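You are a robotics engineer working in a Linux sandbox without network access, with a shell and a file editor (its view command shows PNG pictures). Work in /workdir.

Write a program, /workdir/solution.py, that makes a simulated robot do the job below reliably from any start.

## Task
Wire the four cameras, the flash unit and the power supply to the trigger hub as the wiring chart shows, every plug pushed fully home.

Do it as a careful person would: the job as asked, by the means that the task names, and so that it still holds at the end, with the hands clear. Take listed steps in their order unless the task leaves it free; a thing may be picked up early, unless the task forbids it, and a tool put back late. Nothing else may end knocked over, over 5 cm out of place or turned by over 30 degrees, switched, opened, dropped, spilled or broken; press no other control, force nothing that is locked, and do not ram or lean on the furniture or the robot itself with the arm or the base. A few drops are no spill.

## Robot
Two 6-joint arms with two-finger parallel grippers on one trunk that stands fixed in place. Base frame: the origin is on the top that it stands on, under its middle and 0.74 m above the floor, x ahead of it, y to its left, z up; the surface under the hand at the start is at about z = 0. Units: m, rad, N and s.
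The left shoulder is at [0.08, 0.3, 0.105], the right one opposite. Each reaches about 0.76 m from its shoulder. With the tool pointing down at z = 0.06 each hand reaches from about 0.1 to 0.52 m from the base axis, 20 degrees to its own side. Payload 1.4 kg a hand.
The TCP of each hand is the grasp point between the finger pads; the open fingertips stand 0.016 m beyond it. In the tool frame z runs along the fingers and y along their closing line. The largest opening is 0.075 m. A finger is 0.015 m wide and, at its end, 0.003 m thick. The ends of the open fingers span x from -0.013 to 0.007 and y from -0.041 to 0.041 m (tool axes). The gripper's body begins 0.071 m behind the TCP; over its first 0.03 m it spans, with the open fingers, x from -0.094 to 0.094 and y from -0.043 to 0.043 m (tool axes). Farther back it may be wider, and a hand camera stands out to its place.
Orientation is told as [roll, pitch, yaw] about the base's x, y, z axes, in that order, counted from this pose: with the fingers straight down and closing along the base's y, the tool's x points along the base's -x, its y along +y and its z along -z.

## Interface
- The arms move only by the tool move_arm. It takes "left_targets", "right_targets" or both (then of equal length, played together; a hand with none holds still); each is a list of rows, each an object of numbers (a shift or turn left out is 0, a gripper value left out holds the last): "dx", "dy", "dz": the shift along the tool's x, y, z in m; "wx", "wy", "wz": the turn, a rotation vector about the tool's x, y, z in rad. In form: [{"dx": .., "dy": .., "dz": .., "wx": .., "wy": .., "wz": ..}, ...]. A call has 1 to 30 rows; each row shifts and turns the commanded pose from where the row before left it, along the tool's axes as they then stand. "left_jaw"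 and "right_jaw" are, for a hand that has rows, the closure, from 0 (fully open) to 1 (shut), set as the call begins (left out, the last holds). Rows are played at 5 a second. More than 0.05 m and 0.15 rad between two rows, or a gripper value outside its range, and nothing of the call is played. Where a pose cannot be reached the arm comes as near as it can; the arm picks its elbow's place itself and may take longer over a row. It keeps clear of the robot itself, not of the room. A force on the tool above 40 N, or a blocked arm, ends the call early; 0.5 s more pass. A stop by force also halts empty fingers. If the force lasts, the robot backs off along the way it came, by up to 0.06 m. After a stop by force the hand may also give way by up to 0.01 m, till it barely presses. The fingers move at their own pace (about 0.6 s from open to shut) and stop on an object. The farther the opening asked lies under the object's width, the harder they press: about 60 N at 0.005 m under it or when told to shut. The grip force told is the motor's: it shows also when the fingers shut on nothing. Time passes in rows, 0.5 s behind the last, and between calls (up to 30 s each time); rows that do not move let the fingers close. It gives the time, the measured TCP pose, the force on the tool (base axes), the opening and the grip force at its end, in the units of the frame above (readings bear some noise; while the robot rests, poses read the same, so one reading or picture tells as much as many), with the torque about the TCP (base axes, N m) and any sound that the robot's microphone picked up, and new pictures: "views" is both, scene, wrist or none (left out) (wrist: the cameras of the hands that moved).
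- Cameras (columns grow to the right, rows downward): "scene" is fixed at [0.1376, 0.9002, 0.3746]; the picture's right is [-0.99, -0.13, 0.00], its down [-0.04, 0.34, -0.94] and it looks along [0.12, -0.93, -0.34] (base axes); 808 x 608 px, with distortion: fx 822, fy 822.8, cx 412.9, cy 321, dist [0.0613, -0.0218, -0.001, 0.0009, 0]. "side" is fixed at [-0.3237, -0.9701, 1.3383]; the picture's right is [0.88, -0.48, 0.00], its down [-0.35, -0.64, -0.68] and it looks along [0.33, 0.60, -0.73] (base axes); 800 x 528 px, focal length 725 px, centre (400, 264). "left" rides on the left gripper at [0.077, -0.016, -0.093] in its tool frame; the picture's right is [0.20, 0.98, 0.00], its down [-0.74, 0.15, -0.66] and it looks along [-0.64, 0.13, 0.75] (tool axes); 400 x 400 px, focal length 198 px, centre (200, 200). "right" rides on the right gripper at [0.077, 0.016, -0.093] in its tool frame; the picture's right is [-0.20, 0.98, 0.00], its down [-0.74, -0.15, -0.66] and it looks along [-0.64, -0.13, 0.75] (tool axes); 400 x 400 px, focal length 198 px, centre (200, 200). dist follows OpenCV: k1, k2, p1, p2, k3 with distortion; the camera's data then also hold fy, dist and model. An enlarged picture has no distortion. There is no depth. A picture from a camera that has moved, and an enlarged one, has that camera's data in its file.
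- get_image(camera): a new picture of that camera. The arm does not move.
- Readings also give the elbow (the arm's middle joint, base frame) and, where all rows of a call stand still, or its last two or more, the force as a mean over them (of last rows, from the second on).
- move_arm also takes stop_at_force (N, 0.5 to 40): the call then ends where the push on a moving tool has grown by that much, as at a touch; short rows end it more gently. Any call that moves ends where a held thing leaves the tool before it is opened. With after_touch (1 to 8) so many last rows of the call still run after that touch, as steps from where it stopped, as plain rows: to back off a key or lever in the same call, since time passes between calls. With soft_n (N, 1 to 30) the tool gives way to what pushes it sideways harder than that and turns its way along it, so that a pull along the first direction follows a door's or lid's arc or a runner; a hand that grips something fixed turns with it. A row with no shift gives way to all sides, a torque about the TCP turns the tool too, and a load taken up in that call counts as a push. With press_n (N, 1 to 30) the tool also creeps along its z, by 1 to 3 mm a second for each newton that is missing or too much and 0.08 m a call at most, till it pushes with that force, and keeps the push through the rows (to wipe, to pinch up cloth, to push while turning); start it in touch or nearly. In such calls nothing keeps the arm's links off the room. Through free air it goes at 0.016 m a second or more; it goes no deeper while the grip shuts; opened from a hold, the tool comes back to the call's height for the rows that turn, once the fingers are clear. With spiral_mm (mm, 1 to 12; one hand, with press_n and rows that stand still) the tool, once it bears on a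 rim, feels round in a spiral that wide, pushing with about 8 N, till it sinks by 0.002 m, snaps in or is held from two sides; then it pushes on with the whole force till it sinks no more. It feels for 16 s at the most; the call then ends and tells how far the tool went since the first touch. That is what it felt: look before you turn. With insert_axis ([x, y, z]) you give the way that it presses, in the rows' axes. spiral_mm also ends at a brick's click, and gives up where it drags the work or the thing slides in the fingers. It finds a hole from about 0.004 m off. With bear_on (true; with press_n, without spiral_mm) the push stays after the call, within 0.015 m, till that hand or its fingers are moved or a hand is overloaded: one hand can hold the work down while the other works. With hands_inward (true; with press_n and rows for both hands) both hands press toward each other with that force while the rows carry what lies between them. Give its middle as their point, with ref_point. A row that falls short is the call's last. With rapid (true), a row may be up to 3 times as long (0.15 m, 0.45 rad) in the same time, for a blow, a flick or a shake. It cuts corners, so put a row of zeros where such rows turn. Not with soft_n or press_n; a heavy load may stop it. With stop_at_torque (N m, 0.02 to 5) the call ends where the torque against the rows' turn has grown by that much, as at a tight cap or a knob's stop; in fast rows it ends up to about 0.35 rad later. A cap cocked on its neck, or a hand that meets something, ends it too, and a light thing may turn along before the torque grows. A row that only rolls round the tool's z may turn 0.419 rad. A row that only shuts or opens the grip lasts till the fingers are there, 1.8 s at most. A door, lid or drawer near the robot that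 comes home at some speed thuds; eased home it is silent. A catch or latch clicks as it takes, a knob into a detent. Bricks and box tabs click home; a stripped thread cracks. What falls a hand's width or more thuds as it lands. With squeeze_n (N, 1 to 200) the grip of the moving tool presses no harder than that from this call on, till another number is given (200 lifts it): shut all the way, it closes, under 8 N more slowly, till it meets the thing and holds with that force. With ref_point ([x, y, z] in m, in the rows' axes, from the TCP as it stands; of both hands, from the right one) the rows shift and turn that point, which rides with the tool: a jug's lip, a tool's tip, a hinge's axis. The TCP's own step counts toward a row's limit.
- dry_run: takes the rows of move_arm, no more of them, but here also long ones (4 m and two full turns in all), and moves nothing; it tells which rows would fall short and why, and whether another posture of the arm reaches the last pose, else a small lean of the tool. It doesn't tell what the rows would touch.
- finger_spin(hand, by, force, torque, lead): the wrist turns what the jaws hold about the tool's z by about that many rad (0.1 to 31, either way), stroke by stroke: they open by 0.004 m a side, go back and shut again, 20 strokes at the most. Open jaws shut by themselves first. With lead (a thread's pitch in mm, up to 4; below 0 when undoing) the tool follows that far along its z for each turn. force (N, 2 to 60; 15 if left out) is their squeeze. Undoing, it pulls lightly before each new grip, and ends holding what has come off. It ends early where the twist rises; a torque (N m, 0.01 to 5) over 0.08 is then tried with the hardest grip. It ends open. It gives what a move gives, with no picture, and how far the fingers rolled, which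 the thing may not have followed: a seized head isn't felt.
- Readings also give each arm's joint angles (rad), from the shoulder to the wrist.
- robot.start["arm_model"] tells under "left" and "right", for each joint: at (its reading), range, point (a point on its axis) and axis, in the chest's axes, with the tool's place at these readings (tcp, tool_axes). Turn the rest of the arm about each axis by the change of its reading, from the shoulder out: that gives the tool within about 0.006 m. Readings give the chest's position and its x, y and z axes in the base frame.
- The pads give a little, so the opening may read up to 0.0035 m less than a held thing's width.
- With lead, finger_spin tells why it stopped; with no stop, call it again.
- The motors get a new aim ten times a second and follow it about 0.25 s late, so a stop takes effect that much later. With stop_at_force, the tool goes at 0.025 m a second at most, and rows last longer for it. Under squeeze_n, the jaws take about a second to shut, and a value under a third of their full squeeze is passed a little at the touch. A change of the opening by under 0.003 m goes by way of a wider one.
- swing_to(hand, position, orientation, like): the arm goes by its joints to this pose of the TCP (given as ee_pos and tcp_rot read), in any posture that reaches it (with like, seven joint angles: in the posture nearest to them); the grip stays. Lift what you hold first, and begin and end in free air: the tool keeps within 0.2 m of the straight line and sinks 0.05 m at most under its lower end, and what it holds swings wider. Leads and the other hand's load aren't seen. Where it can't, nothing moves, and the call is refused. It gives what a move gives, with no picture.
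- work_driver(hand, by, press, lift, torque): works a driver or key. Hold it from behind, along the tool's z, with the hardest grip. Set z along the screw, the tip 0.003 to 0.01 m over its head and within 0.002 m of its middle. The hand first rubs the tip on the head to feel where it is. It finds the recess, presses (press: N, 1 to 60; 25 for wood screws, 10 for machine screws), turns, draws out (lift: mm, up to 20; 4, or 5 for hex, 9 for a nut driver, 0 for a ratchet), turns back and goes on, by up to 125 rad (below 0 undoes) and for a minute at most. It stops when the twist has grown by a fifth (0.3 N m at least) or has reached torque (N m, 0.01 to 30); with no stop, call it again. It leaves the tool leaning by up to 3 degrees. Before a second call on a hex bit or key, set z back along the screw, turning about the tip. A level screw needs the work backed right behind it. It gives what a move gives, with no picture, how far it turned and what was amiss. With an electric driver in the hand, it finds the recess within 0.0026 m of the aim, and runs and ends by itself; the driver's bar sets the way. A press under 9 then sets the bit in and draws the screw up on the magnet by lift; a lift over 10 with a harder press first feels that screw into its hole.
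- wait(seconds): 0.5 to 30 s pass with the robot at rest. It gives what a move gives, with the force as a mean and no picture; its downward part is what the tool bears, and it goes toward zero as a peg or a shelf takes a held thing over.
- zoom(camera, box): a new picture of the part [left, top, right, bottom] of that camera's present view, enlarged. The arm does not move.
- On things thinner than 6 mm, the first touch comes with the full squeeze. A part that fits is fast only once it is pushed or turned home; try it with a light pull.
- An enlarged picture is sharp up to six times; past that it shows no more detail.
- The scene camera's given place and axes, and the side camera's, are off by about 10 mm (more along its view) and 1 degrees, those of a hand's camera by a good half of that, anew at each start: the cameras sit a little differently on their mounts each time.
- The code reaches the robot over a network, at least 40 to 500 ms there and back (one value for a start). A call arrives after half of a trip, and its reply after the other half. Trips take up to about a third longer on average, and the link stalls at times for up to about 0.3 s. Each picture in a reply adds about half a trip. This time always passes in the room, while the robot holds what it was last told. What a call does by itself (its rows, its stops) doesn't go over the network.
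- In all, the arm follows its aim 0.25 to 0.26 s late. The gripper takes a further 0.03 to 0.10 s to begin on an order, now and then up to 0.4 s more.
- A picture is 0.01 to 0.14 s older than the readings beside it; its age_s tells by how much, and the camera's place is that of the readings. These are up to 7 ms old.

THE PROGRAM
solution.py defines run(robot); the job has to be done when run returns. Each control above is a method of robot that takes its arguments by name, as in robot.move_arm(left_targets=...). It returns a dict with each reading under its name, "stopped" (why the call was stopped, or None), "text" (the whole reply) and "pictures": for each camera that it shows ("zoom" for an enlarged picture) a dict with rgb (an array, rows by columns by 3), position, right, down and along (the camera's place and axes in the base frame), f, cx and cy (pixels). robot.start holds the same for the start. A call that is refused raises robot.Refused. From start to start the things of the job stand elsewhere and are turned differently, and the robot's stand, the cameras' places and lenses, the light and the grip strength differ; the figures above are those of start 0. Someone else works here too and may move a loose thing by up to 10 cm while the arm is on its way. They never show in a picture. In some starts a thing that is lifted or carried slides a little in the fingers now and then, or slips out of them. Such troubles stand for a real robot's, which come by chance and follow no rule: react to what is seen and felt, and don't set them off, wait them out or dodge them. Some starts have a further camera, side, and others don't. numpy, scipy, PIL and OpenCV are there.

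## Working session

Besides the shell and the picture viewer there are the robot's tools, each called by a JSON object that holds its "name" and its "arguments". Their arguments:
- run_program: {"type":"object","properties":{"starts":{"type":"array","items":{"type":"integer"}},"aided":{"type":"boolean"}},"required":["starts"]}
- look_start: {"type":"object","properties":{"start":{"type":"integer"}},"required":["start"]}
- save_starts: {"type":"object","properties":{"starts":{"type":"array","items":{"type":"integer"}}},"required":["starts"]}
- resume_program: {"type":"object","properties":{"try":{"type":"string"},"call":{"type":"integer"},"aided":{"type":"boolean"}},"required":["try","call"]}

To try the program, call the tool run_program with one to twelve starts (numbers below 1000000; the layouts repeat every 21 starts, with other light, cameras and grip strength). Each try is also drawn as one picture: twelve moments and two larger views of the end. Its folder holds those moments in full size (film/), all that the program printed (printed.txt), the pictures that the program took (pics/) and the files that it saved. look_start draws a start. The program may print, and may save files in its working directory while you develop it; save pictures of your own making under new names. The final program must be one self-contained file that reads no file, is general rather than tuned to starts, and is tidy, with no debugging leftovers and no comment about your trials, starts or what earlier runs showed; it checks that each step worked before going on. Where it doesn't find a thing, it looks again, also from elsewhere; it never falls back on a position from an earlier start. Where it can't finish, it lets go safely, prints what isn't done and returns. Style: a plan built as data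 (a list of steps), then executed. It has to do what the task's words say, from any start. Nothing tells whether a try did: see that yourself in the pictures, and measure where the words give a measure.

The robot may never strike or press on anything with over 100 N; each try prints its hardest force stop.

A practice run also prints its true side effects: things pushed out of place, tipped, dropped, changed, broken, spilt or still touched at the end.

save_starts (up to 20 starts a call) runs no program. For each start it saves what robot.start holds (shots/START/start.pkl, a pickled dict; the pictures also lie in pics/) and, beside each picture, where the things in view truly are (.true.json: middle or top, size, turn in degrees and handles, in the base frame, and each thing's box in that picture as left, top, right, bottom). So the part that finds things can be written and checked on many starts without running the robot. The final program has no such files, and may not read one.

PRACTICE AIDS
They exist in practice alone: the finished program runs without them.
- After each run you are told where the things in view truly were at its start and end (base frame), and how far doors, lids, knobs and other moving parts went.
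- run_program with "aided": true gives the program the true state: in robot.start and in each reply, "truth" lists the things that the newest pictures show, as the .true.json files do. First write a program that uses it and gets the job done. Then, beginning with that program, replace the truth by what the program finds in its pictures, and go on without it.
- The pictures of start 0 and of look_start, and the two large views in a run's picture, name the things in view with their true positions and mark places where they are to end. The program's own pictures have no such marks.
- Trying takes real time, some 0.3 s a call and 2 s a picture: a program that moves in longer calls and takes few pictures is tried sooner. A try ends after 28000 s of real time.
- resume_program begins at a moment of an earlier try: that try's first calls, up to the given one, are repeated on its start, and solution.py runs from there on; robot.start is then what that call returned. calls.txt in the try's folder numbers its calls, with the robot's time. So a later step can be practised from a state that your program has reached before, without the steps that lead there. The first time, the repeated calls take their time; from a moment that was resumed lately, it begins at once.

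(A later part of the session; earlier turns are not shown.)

```bash
cd /workdir && cat src/g_work.py
```

```text
# ---------------------------------------------------------------- handling a plug

TRAVEL_HEIGHT, CARRY_HEIGHT, AISLE = 0.11, 0.085, -0.05
HOVER = 0.07 * UP  # from a grasp to where the hand looks at the plug
LIFT = 0.012 * UP  # enough to pass over the plugs on the table
FINGER_ROOM = 10 * MM  # by how much the fingers open wider than a plug
EMPTY = 0.3 * MM  # shut fingers read less than this with nothing between them
LIGHT_PUSH, LONG_PUSH = 4, 26  # N; a harder push than the second must be brief, or the arm counts as blocked
FLEX = 0.28 * MM  # what the arm yields for each newton of push, unseen by its readings
SEARCH = [(0, 0), (0, 0), (0, -1.5), (0, 1.5), (1.5, 0), (-1.5, 0), (0, 0), (1.6, 1.6), (-1.6, -1.6),
          (-1.6, 1.6), (1.6, -1.6), (0, 3), (0, -3), (3, 0), (-3, 0)]  # mm left and up
FIXTURES = [((0, ROW_ENDS[0], -1), (0.09, ROW_ENDS[1], 0.085)),
            ((-0.002, ROW_ENDS[0], -1), (0.09, FLASH.y + 0.035, 0.13)),
            ((CHART_DEPTH - 0.03, -0.26, -1), (0.3, 0.26, 0.4))]
PLUGGED_SIZES = np.array([(37, 9, 7), (60, 4, 7)]) * MM  # length, half width and half height: plug, stiff end of cable


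@dataclass(frozen=True)
class Grasp:
    """A way to hold a plug. The fingers lean forward, which keeps them off the devices."""
    pitch: float
    back: float  # how far behind the body's front the fingers' near corners take hold
    yaw: float = 0.0

    def tool(self, kind):
        """The tool's frame in the plug's."""
        corner = (-self.back, 0, -kind.height / 2 + 1.2 * MM)
        return tool_pose(corner, (0, self.pitch, self.yaw)) @ frame(-FINGERTIP)


PLUGGING_GRASPS = [Grasp(-0.5, 0.026), Grasp(-0.6, 0.026), Grasp(-0.44, 0.026)]
BODY_GRASPS = [Grasp(-0.5, 0.026), Grasp(-0.25, 0.022), Grasp(0, 0.02), Grasp(0, 0.008, np.pi),
               Grasp(-0.4, 0.003, np.pi)]
CABLE_GRASPS = [Grasp(pitch, back, yaw) for yaw in (0, 0.4, -0.4, 0.8, -0.8)
                for back in (0.05, 0.063, 0.076) for pitch in (-0.5, 0)]


def clearance(tool, opening, filled):
    """How far the gripper stays from the devices, the plugs that are in and the start of their cables."""
    fingers = np.linspace(*finger_sections(opening)[:, :, 1::2], 9)
    fingers = np.linspace(fingers[:, :, 0], fingers[:, :, 1], 5)
    fingers = np.linspace(fingers[:, :, :-1], fingers[:, :, 1:], 7).reshape(-1, 3)
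    body = list(itertools.product(np.linspace(-0.094, 0.094, 9), np.linspace(-0.043, 0.043, 5), [-0.071]))
    points = apply(tool, np.r_[fingers, body])
    boxes = FIXTURES + [(socket.place - size, socket.place + size * (0, 1, 1))
                        for socket in filled for size in PLUGGED_SIZES]
    return min(np.maximum(low - points, points - high).max(axis=1).min() for low, high in boxes)


def room_to_take(kind, pose, filled, grasp=PLUGGING_GRASPS[0]):
    return clearance(pose @ grasp.tool(kind), kind.width + FINGER_ROOM, filled)


def gap(points, others):
    """How near two sets of points come to each other, seen from above."""
    return np.linalg.norm(points[:, None, :2] - others[:, :2], axis=2).min(initial=1)


def side_steps(tool, reach, cables, margin, goal):
    """Shifts back and across from a grasp, the best first, at which fingers and plug miss the hanging cables.

    reach is how far the plug stands out ahead of the fingers. There are none if no cable is near.
    """
    ahead = np.cross(tool[:3, 1], UP)
    spine = apply(tool, FINGERTIP) + np.outer(np.linspace(-0.01, reach, 12), ahead)
    if gap(spine, cables) > margin + 0.012:
        return []
    onward = unit(goal[:3, 3] - tool[:3, 3])

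    def cost(step):
        back, across = step
        return (0.1 * np.linalg.norm(back) + 0.2 * np.linalg.norm(across) - 0.1 * across @ onward
                - min(gap(spine + back + across, cables), margin))

    return sorted(itertools.product(np.outer(np.arange(0, 0.09, 0.005), -ahead),
                                    np.outer(np.linspace(-0.021, 0.021, 15), tool[:3, 1])), key=cost)


def above(pose, height):
    return shifted(pose, max(height - pose[2, 3], 0) * UP)


def path(start, goal, height):
    """Poses that lead up, along in front of the devices, and down to the goal."""
    ends = above(start, height), above(goal, height)
    aisle = [shifted(end, min(AISLE - end[0, 3], 0) * AHEAD) for end in ends]
    return [ends[0], *aisle, ends[1], goal]


@dataclass
class Seat:
    """How a plug and the hand stood when the plug had been pushed home."""
    worker: object
    tool: np.ndarray
    plug: np.ndarray
    fit: float = 0.0

    def matches(self, pose, fit):
        """Whether a plug that is seen at this pose is still home."""
        tilt = turn_vector(inverse(self.plug) @ pose)[1]
        return (pose[0, 3] > max(self.plug[0, 3] - 1.1 * MM, -1.3 * MM)
                and max(abs(heading(pose)), abs(tilt)) < 0.044 and fit > max(0.7 * self.fit, 0.45))


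class Worker:
    """A hand that takes plugs from the table and pushes them home."""

    def __init__(self, hand):
        self.hand = hand
        self.kind = None
        self.held = None  # the held plug's frame in the tool's
        self.depth = 0.0  # the x at which this hand has felt the devices' faces

    def look(self, pose, half=42):
        """An enlarged picture of a plug's surroundings."""
        return mask_fingers(self.hand.close_up(apply(pose, -BODY / 2 * AHEAD), half), self.hand.opening)

    def hover(self, kind, tool):
        """Go, ready to close on a plug, to above this pose."""
        self.kind = kind
        self.hand.settle(*path(self.hand.pose, shifted(tool, HOVER), TRAVEL_HEIGHT), opening=kind.width + FINGER_ROOM)

    # ------------------------------------------------------------ taking

    def find(self, plug, grasp):
        """Look from close above for a loose plug. Gives its pose, or None."""
        self.hover(plug.kind, level(plug.pose) @ grasp.tool(plug.kind))
        return find_plug(self.look(plug.pose, 45), plug)

    def part_cables(self, pose, tool, back, across):
        """Come down clear of the hanging cables and push them off the plug, first sideways and then ahead."""
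        hand, width = self.hand, self.kind.width + FINGER_ROOM
        top = apply(pose, plug_parts(self.kind)[0])[:, 2].max()
        over = shifted(tool, back + (top + 0.003 - apply(tool, FINGERTIP)[2]) * UP)
        hand.grip(0)
        hand.glide(shifted(tool, HOVER + back + across), shifted(over, across), over, step=0.01)
        say('   parted', np.linalg.norm(back) * 1000, across * 1000, (hand.pose[:3, 3] - over[:3, 3]) * 1000, hand.force)  #DBG
        if back.any():
            hand.grip(width + 0.006)
            hand.move(shifted(tool, back + 0.005 * UP), shifted(tool, 0.005 * UP), step=0.008)
        hand.grip(width)

    def take(self, pose, grasp, side_step):
        """Close the fingers on the plug below the hand and lift it, by way of a side step if there is one."""
        hand, tool = self.hand, grasp.tool(self.kind)

        def resting(pose):
            """The level pose that is as high as the plug where the fingers hold it."""
            rise = np.clip(-0.02 * pose[2, 0], self.kind.height / 2 - 0.0015 - pose[2, 3], 0.005)
            return shifted(level(pose), rise * UP)

        if side_step:
            self.part_cables(pose, resting(pose) @ tool, *side_step)
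        beyond = np.zeros(3)
        for _ in range(3):
            goal = resting(pose) @ tool
            hand.glide(shifted(goal, beyond), step=0.02)
            beyond = np.clip(beyond + 0.8 * (goal - hand.pose)[:3, 3], -0.005, 0.005)
            view = self.look(pose)
            seen, fit = fit_plug([view], self.kind, pose, (0.002, 0.002, 0.0015, 0.1, 0.04, 0.06))
            pose = seen if fit > 0.3 else pose
            off = (inverse(resting(pose)) @ hand.pose @ inverse(tool))[:3, 3]
            say('   down', off * 1000, 'z', round(pose[2, 3] * 1000, 1), round(fit, 2), hand.force, beyond * 1000); keep('down', view, self.kind, seen)  #DBG
            if np.linalg.norm(off * (1, 0.6, 1)) < 0.0025:
                break
        if np.any(np.abs(off) > (0.008, 0.008, 0.0055)):
            raise Trouble("something is in the fingers' way")
        self.held = inverse(tool) @ frame(-off * (1, 0, 1))
        hand.grip(0)
        say('   closed', round(hand.opening * 1000, 1), hand.force)  #DBG
        if hand.opening > self.kind.width + 0.5 * MM:
            self.take_higher()
        if not EMPTY < hand.opening < self.kind.width + 0.5 * MM:
            raise Trouble("the fingers did not get hold of the plug alone")
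        way_out = [shifted(resting(pose) @ inverse(self.held), LIFT)]
        if side_step:
            back, across = side_step
            to_aisle = min(AISLE - self.tip[0] - back[0], 0) * AHEAD
            way_out += [shifted(way_out[0], back), shifted(way_out[0], back + across + to_aisle)]
        hand.move(*way_out, step=0.01)

    def take_higher(self):
        """Close the fingers again, over a cable that lies beside the plug."""
        hand = self.hand
        plug = hand.pose @ self.held
        hand.grip(hand.opening + 0.006)
        hand.glide(shifted(hand.pose, 0.005 * UP))
        self.held = inverse(hand.pose) @ plug
        hand.grip(0)
        say('   closed higher', round(hand.opening * 1000, 1), hand.force)  #DBG

    def holds(self, width):
        return abs(self.hand.opening - width + 1.2 * MM) < 1.3 * MM

    def measure_held(self, view=None):
        """Find out how the plug sits in the fingers."""
        if not self.holds(self.kind.width):
            raise Trouble("the fingers do not hold the plug by its sides")
        view = view or self.look(self.hand.pose @ self.held)
        slides = [(0, 0, 0), (0.005, 0, 0), (-0.005, 0, 0), (0, 0.004, -0.2), (0, -0.004, 0.2)]
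        fits = [fit_plug([view], self.kind, view.tool @ self.held @ nudge([x, 0, z, 0, tilt, 0]),
                         (0.002, 0.0004, 0.002, 0.015, 0.05, 0.01)) for x, z, tilt in slides]
        pose, fit = max(fits, key=lambda option: option[1] + 0.1 * (option is fits[0]))
        say('   held', show(inverse(view.tool @ self.held) @ pose), [round(f[1], 2) for f in fits]); keep('held', view, self.kind, pose)  #DBG
        self.held = inverse(view.tool) @ pose

    def carry(self, pose):
        """Bring the held plug to a pose."""
        self.hand.move(*path(self.hand.pose, pose @ inverse(self.held), CARRY_HEIGHT), step=0.025)

    def lay_down(self, pose):
        """Bring the lifted plug to a pose on the table near by."""
        goal = shifted(pose, 0.002 * UP) @ inverse(self.held)
        self.hand.move(shifted(goal, LIFT), goal, step=0.012)

    def put_back(self, lifted):
        """Take the plug, if it is still held, back down to where the hand had just lifted it."""
        if self.hand.opening > EMPTY:
            way = path(self.hand.pose, lifted, CARRY_HEIGHT) if self.hand.pose[2, 3] > 0.035 else []
            self.hand.move(*way, shifted(lifted, -0.8 * LIFT), step=0.025)

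    def lay_flat(self, first_side, filled):
        """Tip a lifted plug that stood on its narrow side so far that it falls flat when it is let go."""
        plug = self.hand.pose @ self.held
        for side in (first_side, -first_side):
            goals = [shifted(plug, height * UP) @ frame(rotation=turn(roll * side * AHEAD)) @ inverse(self.held)
                     for height, roll in ((0.013, 0), (0.013, 0.8), (0, 0.8))]
            if clearance(goals[-1], 0.03, filled) > 0.002 and self.hand.can_reach(goals):
                self.hand.move(*goals, step=0.012)
                return True
        return False

    def let_go(self):
        """Open the fingers a little and draw them back."""
        hand, self.held = self.hand, None
        hand.grip(min(hand.opening + FINGER_ROOM, 0.035))
        hand.move(shifted(hand.pose, -0.03 * hand.pose[:3, 2]), step=0.02)

    # ------------------------------------------------------------ plugging in

    def tool_at(self, tip):
        """The tool's pose at which the held plug points straight at the row with its tip there."""
        return frame(tip - self.kind.tip * AHEAD) @ inverse(self.held)

    @property
    def tip(self):
        return apply(self.hand.pose @ self.held, self.kind.tip * AHEAD)

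    def check_hold(self, socket, view=None):
        self.measure_held(view)
        if clearance(frame(socket.place) @ inverse(self.held), self.hand.opening, ()) < 0.0005:
            raise Trouble("the plug sits too deep in the fingers")

    def sight(self, socket):
        """Look at a socket over the held plug. Gives the eye's place and the ray, 1 long in x."""
        hand, place = self.hand, socket.place + self.depth * AHEAD
        eye = (inverse(self.held) @ hand.chain.mount)[:3, 3] - self.kind.tip * AHEAD
        over = np.array([-0.010 - self.kind.tip, 0, 0.015]) - eye
        hand.settle(self.tool_at(place - eye - over * (0.012 - eye[0]) / over[0]), step=0.02, laden=True)
        view = self.look(hand.pose @ self.held @ frame(0.01 * AHEAD), 36)
        self.check_hold(socket, view)
        pitch = 0.1 * MM
        steps = np.arange(-140, 141) * pitch
        points = grid(socket.place, np.outer(steps, UP), np.outer(steps, LEFT))
        likeness, shown = socket_likeness(view, points, socket.kind, pitch)
        best = peak(likeness * np.exp(-np.sum((points - socket.place) ** 2, axis=2) / 0.009 ** 2))
        say('   socket', (points[best] - socket.place) * 1000, round(float(likeness[best]), 2), round(float(shown[best]), 2)); keep('socket', view, socket, points[best])  #DBG
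        ray = (points[best] if likeness[best] > 0.3 else socket.place) - view.eye
        return view.eye, ray / ray[0]

    def line_up(self, tip):
        for _ in range(3):
            self.hand.settle(self.tool_at(tip), step=0.005, laden=True)
            say('   line up', (self.tip - tip) * 1000)  #DBG
            if np.linalg.norm((self.tip - tip)[1:]) < 1.0 * MM:
                break

    def press(self, aim, force):
        """Give the plug a short push, from an aim at which it just touches. Tells how deep its tip then is."""
        newton = self.hand.lean(AHEAD, apply(self.held, self.kind.tip * AHEAD))
        rise = fall = np.linspace(LIGHT_PUSH, force, int((force - LIGHT_PUSH) / 3) + 2)
        if force > LONG_PUSH:
            rise, fall = np.linspace(LIGHT_PUSH, force, 6), np.linspace(LIGHT_PUSH, force, 5)
        self.hand.play([aim + push * newton for push in (*rise, *fall[::-1])])
        say('     F', force, self.tip * 1000, self.hand.force, self.hand.snapped)  #DBG
        return self.tip[0] - LIGHT_PUSH * FLEX

    def push(self, place):
        """Push the plug at this place of the face. Tells whether it snapped home."""
        hand, point = self.hand, apply(self.held, self.kind.tip * AHEAD)
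        self.line_up(place - 0.005 * AHEAD)
        newton = hand.lean(AHEAD, point)
        way = hand.plan([self.tool_at(place + 0.0015 * AHEAD)], step=0.0013)
        hand.snapped = False
        hand.play(hand.shiver(way + [way[-1] + push * newton for push in np.linspace(0.5, 2.5, 5)], point))
        say('   touch', (self.tip - place) * 1000, hand.force, hand.snapped)  #DBG
        touched = self.press(way[-1], LIGHT_PUSH + 1)
        if self.press(way[-1], 13) < touched + 1.2 * MM and not hand.snapped:
            self.depth = touched
        else:
            for force in (18, 22, 26, 30, 34):
                if not hand.snapped:
                    self.press(way[-1], force)
        if hand.snapped and self.kind is SYNC:  #DBG
            for force in (30, 34): self.press(way[-1], force)  #DBG
        if hand.snapped:
            return True
        for pull in (0, 4, 8, 14, 20):
            hand.ramp(way[0] - pull * newton)
            if self.tip[0] < self.depth - 0.001:
                break
        return False

    def plug_in(self, socket):
        """Carry the held plug to its socket and push it home."""
        self.check_hold(socket)
        self.carry(frame(socket.place - (self.kind.tip + 0.03) * AHEAD))
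        self.check_hold(socket)
        for number, (left, up) in enumerate(SEARCH):
            if number % 3 == 0:
                eye, ray = self.sight(socket)
            say('  try', number, left, up, 'depth', round(self.depth * 1000, 1))  #DBG
            if self.push(eye + ray * (self.depth - eye[0]) + (0, left * MM, up * MM)):
                self.hand.ramp(self.hand.angles)
                say('  HOME', socket.name, 'after', number + 1)  #DBG
                return Seat(self, self.hand.pose, self.hand.pose @ self.held)
        raise Trouble(f"the plug did not go into {socket.name}")

    # ------------------------------------------------------------ checking

    def see_seat(self, kind, seat):
        """The pose of a plug in its socket, and how well that fits."""
        self.hover(kind, seat.tool)
        view, loose = self.look(seat.plug, 30), 0.0003 if seat.fit else 0.002
        pose, fit = fit_plug([view], kind, seat.plug, (0.002, 0.002, loose, 0.03, 0.05, 0.06))
        say('   seat', seat.plug[:3, 3] * 1000, show(inverse(seat.plug) @ pose), round(seat.fit, 2), round(fit, 2)); keep('seat', view, kind, pose)  #DBG
        return pose, fit

    def press_again(self, seat, out):
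        """Push home a plug below the hand that has come out by so much. Tells whether it was still there."""
        hand = self.hand
        hand.settle(shifted(seat.tool, -out * AHEAD), step=0.02)
        self.held, hand.snapped = inverse(seat.tool) @ seat.plug, False
        hand.grip(0)
        if not self.holds(self.kind.width):
            return False
        aim = hand.angles_at(seat.tool)
        for force in (12, 19):
            self.press(aim, force)
        hand.ramp(hand.angles)
        say('   PRESSED again', (hand.pose[:3, 3] - seat.tool[:3, 3]) * 1000, hand.snapped)  #DBG
        if hand.pose[0, 3] < seat.tool[0, 3] - 0.002:
            raise Trouble("the plug did not go home again")
        return True
```

```bash
cd /workdir && cat src/d_row.py src/e_table.py src/f_plug.py
```

```text
# ---------------------------------------------------------------- the row of devices

@dataclass(frozen=True)
class Kind:
    """The measures of a kind of plug and its socket."""
    name: str
    width: float
    height: float
    rounding: float
    tip: float
    hole: tuple


BODY, RELIEF = 28 * MM, 9 * MM
DATA = Kind("data", 17 * MM, 11 * MM, 2.5 * MM, 9 * MM, (13.0 * MM, 5.5 * MM))
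POWER = Kind("power", 12 * MM, 12 * MM, 3 * MM, 9 * MM, (6.3 * MM,))
SYNC = Kind("sync", 12 * MM, 12 * MM, 3 * MM, 14 * MM, (4.3 * MM,))
KINDS = (DATA, POWER, SYNC)


@dataclass(frozen=True)
class Socket:
    name: str
    kind: Kind
    y: float

    @property
    def place(self):
        return self.y * LEFT + SOCKET_HEIGHT * UP


SOCKET_HEIGHT = 0.050
SUPPLY, FLASH = Socket("the supply's OUT", POWER, 0.3), Socket("the flash's SYNC", SYNC, -0.3)
HUB_POWER, HUB_FLASH = Socket("POWER", POWER, 0.1), Socket("FLASH", SYNC, -0.1)
HUB_PORTS = [Socket(f"CAM {i + 1}", DATA, 0.06 - 0.04 * i) for i in range(4)]
CAMERAS = [Socket(f"camera {i + 1} from the left", DATA, y)
           for i, y in enumerate((0.228, 0.165, -0.165, -0.228))]
SOCKETS = [SUPPLY, FLASH, HUB_POWER, HUB_FLASH, *HUB_PORTS, *CAMERAS]
HUES = {"red": (0, 14), "yellow": (48, 10), "green": (125, 35), "blue": (220, 30)}  # middle, width
CHART_DEPTH = 0.13


def outline_kernels(kind, pitch):
    """The direction in which it gets brighter round a socket's hole, across and down."""
    steps = np.arange(-int(0.009 / pitch), int(0.009 / pitch) + 1) * pitch
    across, down = np.meshgrid(steps, steps)
    if kind is DATA:
        outside = np.maximum(abs(across) - kind.hole[0] / 2, abs(down) - kind.hole[1] / 2)
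    else:
        outside = np.hypot(across, down) - kind.hole[0] / 2
    down, across = np.gradient(np.tanh(outside / (0.35 * MM)))
    across *= 2 if kind is DATA else 1
    total = np.hypot(across, down).sum()
    return (across / total).astype(np.float32), (down / total).astype(np.float32)


def socket_likeness(view, points, kind, pitch):
    """How like a socket each of a grid of points looks, and how much of its outline shows."""
    colours, seen = view.unwarp(points)
    seen = ndimage.binary_erosion(seen, iterations=3, border_value=1)
    light = cv2.GaussianBlur(np.log(colours.max(axis=2) + 15), (0, 0), 0.25 * MM / pitch)
    down, across = np.gradient(light, pitch / MM)
    scale = (seen / (np.hypot(across, down) + 0.15)).astype(np.float32)
    kernels = outline_kernels(kind, pitch)
    likeness = sum(cv2.filter2D(slope * scale, -1, kernel)
                   for slope, kernel in zip((across, down), kernels))
    return likeness, cv2.filter2D(seen.astype(np.float32), -1, np.hypot(*kernels))


def front_plane(points):
    """A frame on the upright plane on which most low features lie, its x pointing away."""
    points = points[(points[:, 2] > 0.015) & (points[:, 2] < 0.065) & (points[:, 0] > 0.3)]
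    edges, slopes = np.arange(0.3, 0.62, 0.0005), np.arange(-0.3, 0.3, 0.002)
    votes = [np.histogram(points[:, 0] - slope * points[:, 1], edges)[0] for slope in slopes]
    i, j = peak(ndimage.gaussian_filter1d(np.array(votes, float), 2))
    near = np.abs(points[:, 0] - slopes[i] * points[:, 1] - edges[j]) < 0.002
    if near.sum() < 15:
        raise Trouble("the devices' front faces were not found")
    slope, distance = np.polyfit(points[near, 1], points[near, 0], 1)
    return frame(distance * AHEAD, turn(-np.arctan(slope) * UP))


def row_on_plane(views, plane):
    """The row's frame: where on the plane the pattern of the twelve sockets fits best."""
    pitch = 0.5 * MM
    ys, zs = np.arange(-0.48, 0.48, pitch), np.arange(0.025, 0.07, pitch)
    points = apply(plane, grid(0, np.outer(zs, UP), np.outer(ys, LEFT)))
    best = {kind: ndimage.maximum_filter(
        np.max([socket_likeness(view, points, kind, pitch)[0] for view in views], axis=0), 9)
        for kind in KINDS}
    score = sum(np.roll(best[socket.kind], -round(socket.y / pitch), axis=1) for socket in SOCKETS)
    i, j = peak(ndimage.gaussian_filter(score, 3))
    return plane @ frame(ys[j] * LEFT + (zs[i] - SOCKET_HEIGHT) * UP)


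def socket_sightings(views, row):
    """Each clear sight of a socket: the view's number, the socket and the ray in camera axes."""
    pitch, sightings = 0.2 * MM, []
    steps = np.arange(-80, 81) * pitch
    near = np.hypot(*np.meshgrid(steps, steps)) < 0.007
    for (number, view), socket in itertools.product(enumerate(views), SOCKETS):
        sight = socket.place - apply(inverse(row), view.eye)
        if np.linalg.norm(sight) / view.focal > 0.9 * MM or unit(sight)[0] < 0.5:
            continue
        points = apply(row, grid(socket.place, np.outer(steps, UP), np.outer(steps, LEFT)))
        likeness, shown = socket_likeness(view, points, socket.kind, pitch)
        best = peak(likeness * near)
        if likeness[best] > 0.4 and shown[best] > 0.95:
            sightings.append((number, socket, view.directions(view.project(points[best]))))
    return sightings


def find_row(calibration, close_views):
    """Calibrate, find the row of sockets, and make its frame the one of all poses."""
    calibration.fit(np.geomspace(0.08, 0.002, 24))
    row = row_on_plane(close_views, front_plane(calibration.points()))
    for _ in range(2):
        sightings = socket_sightings(calibration.views, row)
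        if len({socket for _, socket, _ in sightings}) < 6:
            raise Trouble("too few sockets were seen")
        numbers, sockets, rays = map(np.array, zip(*sightings))
        places = np.array([socket.place for socket in sockets])

        def moved(change):
            return row @ nudge([*change[:4], 0, change[4]])

        def misfit(poses, change):
            seen = (poses[numbers, :3, :3] @ rays[..., None])[..., 0]
            miss = np.cross(unit(apply(moved(change), places) - poses[numbers, :3, 3]), seen) / 0.0015
            return (miss / (1 + np.sum(miss ** 2, axis=1, keepdims=True) / 9) ** 0.25).ravel()

        row = moved(calibration.fit([0.002] * 4, np.zeros(5), misfit))
    for chain in calibration.tips:
        chain.world = inverse(row)
    for view in calibration.views:
        view.locate()


def colour_masks(colours):
    """For each of the cameras' colours, where a picture has it."""
    hue, saturation, value = cv2.split(cv2.cvtColor(colours, cv2.COLOR_RGB2HSV))
    strong = (saturation > 0.45) & (value > 50)
    return {name: strong & (np.abs((hue - middle + 180) % 360 - 180) < width)
            for name, (middle, width) in HUES.items()}


def camera_sockets(views):
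    """The cameras' sockets, by the colour of the face round each."""
    counts = np.zeros((len(CAMERAS), len(HUES)))
    around = np.linspace(-0.015, 0.015, 15)
    for (i, socket), view in itertools.product(enumerate(CAMERAS), views):
        if unit(socket.place - view.eye)[0] > 0.5:
            colours, seen = view.unwarp(grid(socket.place, np.outer(around, UP), np.outer(around, LEFT)))
            counts[i] += [np.sum(mask & seen) for mask in colour_masks(colours).values()]
    if sorted(counts.argmax(axis=1)) != list(range(len(HUES))):
        raise Trouble("the cameras' colours could not be told apart")
    return {list(HUES)[best]: socket for best, socket in zip(counts.argmax(axis=1), CAMERAS)}


def chart_order(views):
    """The cameras' colours as the chart lists them against CAM 1 to CAM 4, from the top down."""
    zs, ys = np.arange(0.09, 0.34, 0.002), np.arange(-0.25, 0.25, 0.002)
    points = grid(CHART_DEPTH * AHEAD, np.outer(zs, UP), np.outer(ys, LEFT))
    above = dict.fromkeys(itertools.permutations(HUES, 2), 0)
    for view in views:
        if view.eye[2] < 0.1:
            continue
        colours, seen = view.unwarp(points)
        heights = {name: np.median(np.nonzero(mask & seen)[0])
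                   for name, mask in colour_masks(colours).items() if np.sum(mask & seen) > 50}
        for upper, lower in itertools.permutations(heights, 2):
            above[upper, lower] += np.sign(heights[upper] - heights[lower])
    order = max(itertools.permutations(HUES),
                key=lambda order: sum(above[pair] for pair in itertools.combinations(order, 2)))
    if min(above[pair] for pair in zip(order, order[1:])) <= 0:
        raise Trouble("the chart could not be read")
    return order


# ---------------------------------------------------------------- the leads on the table

ROW_ENDS = (-0.331, 0.336)  # the y between which the devices stand
CABLE_LENGTH = 0.34


@dataclass(eq=False)
class Plug:
    """A loose plug. Its frame lies in the middle of its body's front, with x along the tip."""
    kind: Kind
    pose: np.ndarray
    score: float = 0.0
    seen: bool = True  # whether pose is where it was last seen, rather than a guess

    @property
    def middle(self):
        return apply(self.pose, -BODY / 2 * AHEAD)

    @property
    def tail(self):
        return apply(self.pose, -(BODY + RELIEF) * AHEAD)


def plug_pose(middle, angle):
    return frame(middle, turn(angle * UP)) @ frame(BODY / 2 * AHEAD)


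def ramp_up(values, low, high):
    return np.clip((values - low) / (high - low), 0, 1)


def lead_colours(colours, seen):
    """For each kind, how much each pixel has its lead's colour rather than the table's."""
    red, green, blue = np.moveaxis(np.log(colours + 8), -1, 0)
    warmth, redness = red - blue, red - green
    wood = seen & (warmth > 0.3) & (warmth < 1.4) & (redness > 0.05) & (redness < 0.5)
    if wood.sum() < 200:
        return {kind: np.zeros_like(red) for kind in KINDS}
    orange = 0.6 * redness + 0.4 * warmth
    clipped = ramp_up(colours[..., 0], 245, 254)  # there is more red than such a pixel tells
    warmth, light = warmth / np.median(warmth[wood]), red - np.median(red[wood])
    return {DATA: ramp_up(warmth, 0.88, 0.5) * ramp_up(light, -0.15, -0.35),
            SYNC: ramp_up(warmth, 0.65, 0.35) * ramp_up(light, -0.35, -0.2),
            POWER: ramp_up(orange - np.median(orange[wood]) + 0.07 * clipped, 0.14, 0.29)}


def behind_devices(points, eye):
    """Whether the devices hide these points of the table from an eye in front of them."""
    part = eye[0] / np.minimum(eye[0] - points[..., 0], -1e-6)
    crossing = eye[1] + part * (points[..., 1] - eye[1])
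    low, high = np.minimum(crossing, points[..., 1]), np.maximum(crossing, points[..., 1])
    return (points[..., 0] > -0.001) & (high > ROW_ENDS[0]) & (low < ROW_ENDS[1])


def plug_zones(kind, angle, pitch):
    """Averaging weights for a plug that points this way: its body, its cable and what is round it."""
    steps = np.arange(-int(0.034 / pitch), int(0.034 / pitch) + 1) * pitch
    y, x = np.meshgrid(steps, steps)
    along = (x * np.cos(angle) + y * np.sin(angle)) / MM
    aside = np.abs(y * np.cos(angle) - x * np.sin(angle)) / MM
    half, tip = kind.width / 2 / MM, kind.tip / MM
    core, flanks, cable, sides, neck, ahead = (zone / zone.sum() for zone in (
        (np.abs(along) < 13) & (aside < 3),
        (np.abs(along) < 13) & (aside > 3) & (aside < half - 0.5),
        (along > -32) & (along < -16) & (aside < 1.8),
        (np.abs(along) < 13) & (aside > half + 2.5) & (aside < half + 6),
        (along > -28) & (along < -18) & (aside > 5.5) & (aside < 9),
        (along > 16 + tip) & (along < 24 + tip) & (aside < 4)))
    return np.array([0.2 * core + 0.8 * flanks, cable, 0.45 * sides + 0.35 * neck + 0.2 * ahead], np.float32)


class TableMap:
    """Where the leads' colours lie on the table, put together from views.

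    colour comes from the best view of each place. lying is that part of it on which the
    other views agree, so that it leaves out what hangs in the air.
    """

    def __init__(self, views, low, high, pitch=1.25 * MM, height=0.005):
        self.low, self.pitch = np.array(low), pitch
        xs, ys = (np.arange(a, b, pitch) for a, b in zip(low, high))
        self.points = grid(height * UP, np.outer(xs, AHEAD), np.outer(ys, LEFT))
        weights, shares = [], []
        for view in views:
            colours, seen = view.unwarp(self.points)
            seen &= ~behind_devices(self.points, view.eye)
            sight = view.eye - self.points
            weights.append(seen * view.focal / 1000 * sight[..., 2] ** 2 / np.sum(sight ** 2, -1) ** 1.5)
            shares.append(lead_colours(colours, seen))
        weights = np.array(weights)
        total, good = np.sum(weights ** 6, axis=0) + 1e-9, weights > 0.3 * weights.max(axis=0)
        self.seen, self.colour, self.lying = total > 1e-5, {}, {}
        for kind in KINDS:
            layers = np.array([share[kind] for share in shares])
            self.colour[kind] = (self.seen * np.sum(weights ** 6 * layers, axis=0) / total).astype(np.float32)
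            agreed = np.where(good, ndimage.maximum_filter(layers, (1, 3, 3)), 1).min(axis=0)
            self.lying[kind] = np.minimum(self.colour[kind], agreed).astype(np.float32)

    def at(self, image, points):
        cells = (points[..., :2] - self.low) / self.pitch
        return ndimage.map_coordinates(image, np.moveaxis(cells, -1, 0), order=1)

    def plugs(self, kind, least=0.4, hints=()):
        """Everything that looks like a plug of this kind, the best first.

        hints are plugs, each with a factor for how much more likely one is to lie just so.
        """
        angles = np.linspace(-np.pi, np.pi, 72, endpoint=False)
        zones = np.array([plug_zones(kind, angle, self.pitch) for angle in angles])
        size = zones.shape[-1]
        filled = ndimage.uniform_filter(self.colour[kind], round(0.006 / self.pitch)) > 0.75

        def means(image, zone):
            windows = sliding_window_view(np.pad(image, size // 2), (size, size))[filled]
            return windows.reshape(-1, size ** 2) @ zones[:, zone].reshape(-1, size ** 2).T

        body = means(0.6 * self.colour[kind] + 0.4 * self.lying[kind], 0)
        around = means(0.3 * self.colour[kind] + 0.7 * self.lying[kind], 2)
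        scores = body * (0.7 + 0.3 * means(self.colour[kind], 1) - around)
        points, found = self.points[filled], []
        for plug, factor in hints:
            scores[np.ix_(np.linalg.norm(points - plug.middle, axis=1) < 0.015,
                          np.abs(wrap(angles - heading(plug.pose))) < 0.5)] *= factor
        best = scores.max(axis=1)
        while best.max(initial=0) > least:
            i = best.argmax()
            pose = plug_pose([*points[i, :2], kind.height / 2], angles[scores[i].argmax()])
            found.append(Plug(kind, pose, float(best[i])))
            local = np.abs(apply(inverse(pose), points) + BODY / 2 * AHEAD)
            best[(local[:, 0] < 0.026) & (local[:, 1] < 0.011)] = 0
        return found

    def follow(self, plug, others):
        """Follow a plug's cable. Gives, for each of the other plugs, the cost of reaching it and the way there."""
        step, bends = 0.005, np.array([0, -0.1, 0.1, -0.22, 0.22, -0.38, 0.38])
        cable = ndimage.maximum_filter(cv2.GaussianBlur(self.colour[plug.kind], (0, 0), 0.6), 2)
        cable = np.where(self.seen, np.minimum(cable / 0.7, 1), 0.6)
        trails = (plug.tail[:2] + np.outer([-0.002, 0, 0.002], plug.pose[:2, 1]))[:, None]
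        angles, costs = np.full(3, heading(plug.pose) + np.pi), np.zeros(3)
        arrivals = [(np.inf, None)] * len(others)
        for length in np.arange(step, CABLE_LENGTH + 0.05, step):
            angles = (angles[:, None] + bends).ravel()
            places = np.repeat(trails[:, -1], len(bends), 0) + step * np.c_[np.cos(angles), np.sin(angles)]
            costs = (costs[:, None] + 4 * bends ** 2).ravel() + 1 - self.at(cable, places)
            order = np.argsort(costs)
            cells = np.round(np.c_[places / 0.002, angles / 0.2]).astype(int)[order] @ (1, 1000, 10 ** 6)
            best = order[np.sort(np.unique(cells, return_index=True)[1])[:300]]
            places, angles, costs = places[best], angles[best], costs[best]
            trails = np.concatenate([trails[best // len(bends)], places[:, None]], axis=1)
            for k, other in enumerate(others):
                totals = (costs + np.sum((places - other.tail[:2]) ** 2, axis=1) / 0.005 ** 2
                          + wrap(angles - heading(other.pose)) ** 2 / 0.4 ** 2 + ((length - CABLE_LENGTH) / 0.015) ** 2)
                if totals.min() < arrivals[k][0]:
                    arrivals[k] = totals.min(), trails[totals.argmin()]
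        return arrivals


# ---------------------------------------------------------------- a plug seen from close by

def plug_parts(kind):
    """Points whose hulls are a plug's body, strain relief, tip and the start of its cable."""
    def rings(*rings):
        turns = np.linspace(0, 2 * np.pi, 16, endpoint=False)
        return np.array([(x, r * np.cos(a), r * np.sin(a)) for x, r in rings for a in turns])

    rounding, signs = kind.rounding, np.array(list(itertools.product((-1, 1), repeat=3)))
    ball = rounding * unit(np.array(list(itertools.product((-1.0, 0.0, 1.0), repeat=3))))
    corners = signs * (np.array([BODY, kind.width, kind.height]) / 2 - rounding) - BODY / 2 * AHEAD
    tail = -BODY - RELIEF
    if kind is DATA:
        tip = signs * (kind.tip / 2, 6 * MM, 2.25 * MM) + kind.tip / 2 * AHEAD
    else:
        radius = (kind.hole[0] - 0.8 * MM) / 2
        tip = rings((0, radius), (kind.tip - radius, radius), (kind.tip, radius / 2))
    return ((corners[:, None] + ball).reshape(-1, 3), rings((-BODY, 3.7 * MM), (tail, 2.6 * MM)), tip,
            rings((tail, 2.5 * MM), (tail - 0.02, 6 * MM)))


def plug_outline(view, kind, pose):
    """Points on the outline of a plug's body and relief, with the outward normals in the picture."""
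    hulls = []
    for part in plug_parts(kind):
        pixels = view.project(apply(pose, part))
        order = cv2.convexHull(pixels.astype(np.float32), returnPoints=False)[:, 0]
        edges = np.roll(pixels[order], -1, axis=0) - pixels[order]
        hulls.append((part[order], pixels[order], edges, unit(edges)[:, ::-1] * (1, -1)))
    points, normals = [], []
    for (corners, _, edges, outward), covers, count in ((hulls[0], (1, 3), 120), (hulls[1], (0, 3), 40)):
        ends = np.r_[0, np.cumsum(np.linalg.norm(edges, axis=1))]
        where = np.interp((np.arange(count) + 0.5) / count * ends[-1], ends, np.arange(len(ends)))
        edge = where.astype(int)
        on_edge = corners[edge] + (where - edge)[:, None] * (np.roll(corners, -1, axis=0) - corners)[edge]
        pixels = view.project(apply(pose, on_edge))
        shown = np.all([np.sum((pixels[:, None] - hulls[k][1]) * hulls[k][3], axis=2).max(axis=1) > 1
                        for k in covers], axis=0)
        points.append(on_edge[shown])
        normals.append(outward[edge][shown])
    return np.concatenate(points), np.concatenate(normals)


def fit_plug(views, kind, guess, spread, reach=2.0):
    """Move a plug's outline onto the edges in the views. Gives its pose and how well that fits.

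    spread tells how far the guess may be off, along and about the plug's own axes;
    edges draw the outline from about reach mm away.
    """
    images = [cv2.GaussianBlur(np.log(view.rgb.astype(np.float32) + 15), (0, 0), 1.0) for view in views]
    change, offsets = np.zeros(6), np.linspace(-2.5, 2.5, 41)
    for width in np.r_[np.geomspace(reach, 0.25, 14), 0.25, 0.25]:
        pose, rows, targets, weights, fits = guess @ nudge(change), [], [], [], []
        for view, image in zip(views, images):
            points, normals = plug_outline(view, kind, pose)
            pixels = view.project(apply(pose, points))
            scale = view.focal * MM / np.linalg.norm(pose[:3, 3] - view.eye)
            lines = (pixels[:, None] + normals[:, None] * (offsets * width * scale)[:, None]).astype(np.float32)
            free = cv2.remap(view.free, lines, None, cv2.INTER_LINEAR) > 0.99
            profile = cv2.remap(image, lines, None, cv2.INTER_LINEAR, borderMode=cv2.BORDER_REPLICATE)
            slope = np.linalg.norm(np.gradient(profile, offsets * width, axis=1), axis=2)
            edge = free * slope ** 2 / (slope ** 2 + 0.6 ** 2)
            pull = edge ** 2 * np.exp(-offsets ** 2 / 2)
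            moves = [view.project(apply(guess @ nudge(change + 1e-5 * axis), points)) - pixels
                     for axis in np.eye(6)]
            rows.append(np.sum(np.array(moves) * normals, axis=2).T / 1e-5 / scale)
            targets.append(pull @ offsets * width / (pull.sum(axis=1) + 1e-9))
            weights.append(free[:, 20] * pull.max(axis=1) / (pull.max(axis=1) + 0.1) / (0.5 + width) ** 2)
            fits.append(edge[free[:, 20], 16:25].max(axis=1))
        rows, targets, weights, fits = map(np.concatenate, (rows, targets, weights, fits))
        prior = 1 / np.square(spread)
        change = change + np.linalg.solve(rows.T * weights @ rows + np.diag(prior),
                                          rows.T @ (weights * targets) - prior * change)
    return guess @ nudge(change), float(fits.mean()) if len(fits) > 10 else 0.0


def find_plug(view, plug):
    """The pose of a loose plug in a close view of where it should be, or None."""
    kind, middle = plug.kind, plug.middle[:2]
    found = TableMap([view], middle - 0.055, middle + 0.055, 0.8 * MM, 0.007).plugs(kind, 0.3)
    guesses = [other.pose for other in found if np.linalg.norm(other.middle - plug.middle) < 0.025][:2]
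    rolls = [(np.eye(4), 1.0)] + [(frame(0.003 * UP, turn(np.pi / 2 * AHEAD)), 0.8)] * (kind is DATA)
    colour = sum(lead_colours(view.rgb.astype(np.float32), view.free > 0.5).values())
    inside = np.array(list(itertools.product(np.linspace(-0.9, -0.1, 9), *[np.linspace(-0.3, 0.3, 5)] * 2)))
    best, most = None, 0
    scores = []  #DBG
    for guess, (roll, trust) in itertools.product(guesses + [level(plug.pose)], rolls):
        pose, fit = fit_plug([view], kind, guess @ roll, (0.003, 0.003, 0.002, 0.2, 0.08, 0.1), 3.0)
        pixels = view.project(apply(pose, inside * (BODY, kind.width, kind.height)))
        score = trust * fit * np.mean(ndimage.map_coordinates(colour, pixels.T[::-1], order=1) > 0.3) ** 3
        scores.append(round(float(score), 2))  #DBG
        off = np.linalg.norm(apply(pose, -BODY / 2 * AHEAD) - plug.middle)
        if score > 0.2 and off < 0.025 and score / (1 + (off / 0.015) ** 2) > most:
            best, most = pose, score / (1 + (off / 0.015) ** 2)
    say('   hover', *([] if best is None else [show(inverse(plug.pose) @ best), 'z', round(best[2, 3] * 1000, 1)]), scores); keep('lost' if best is None else 'hover', view, kind, plug.pose if best is None else best)  #DBG
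    return best
```

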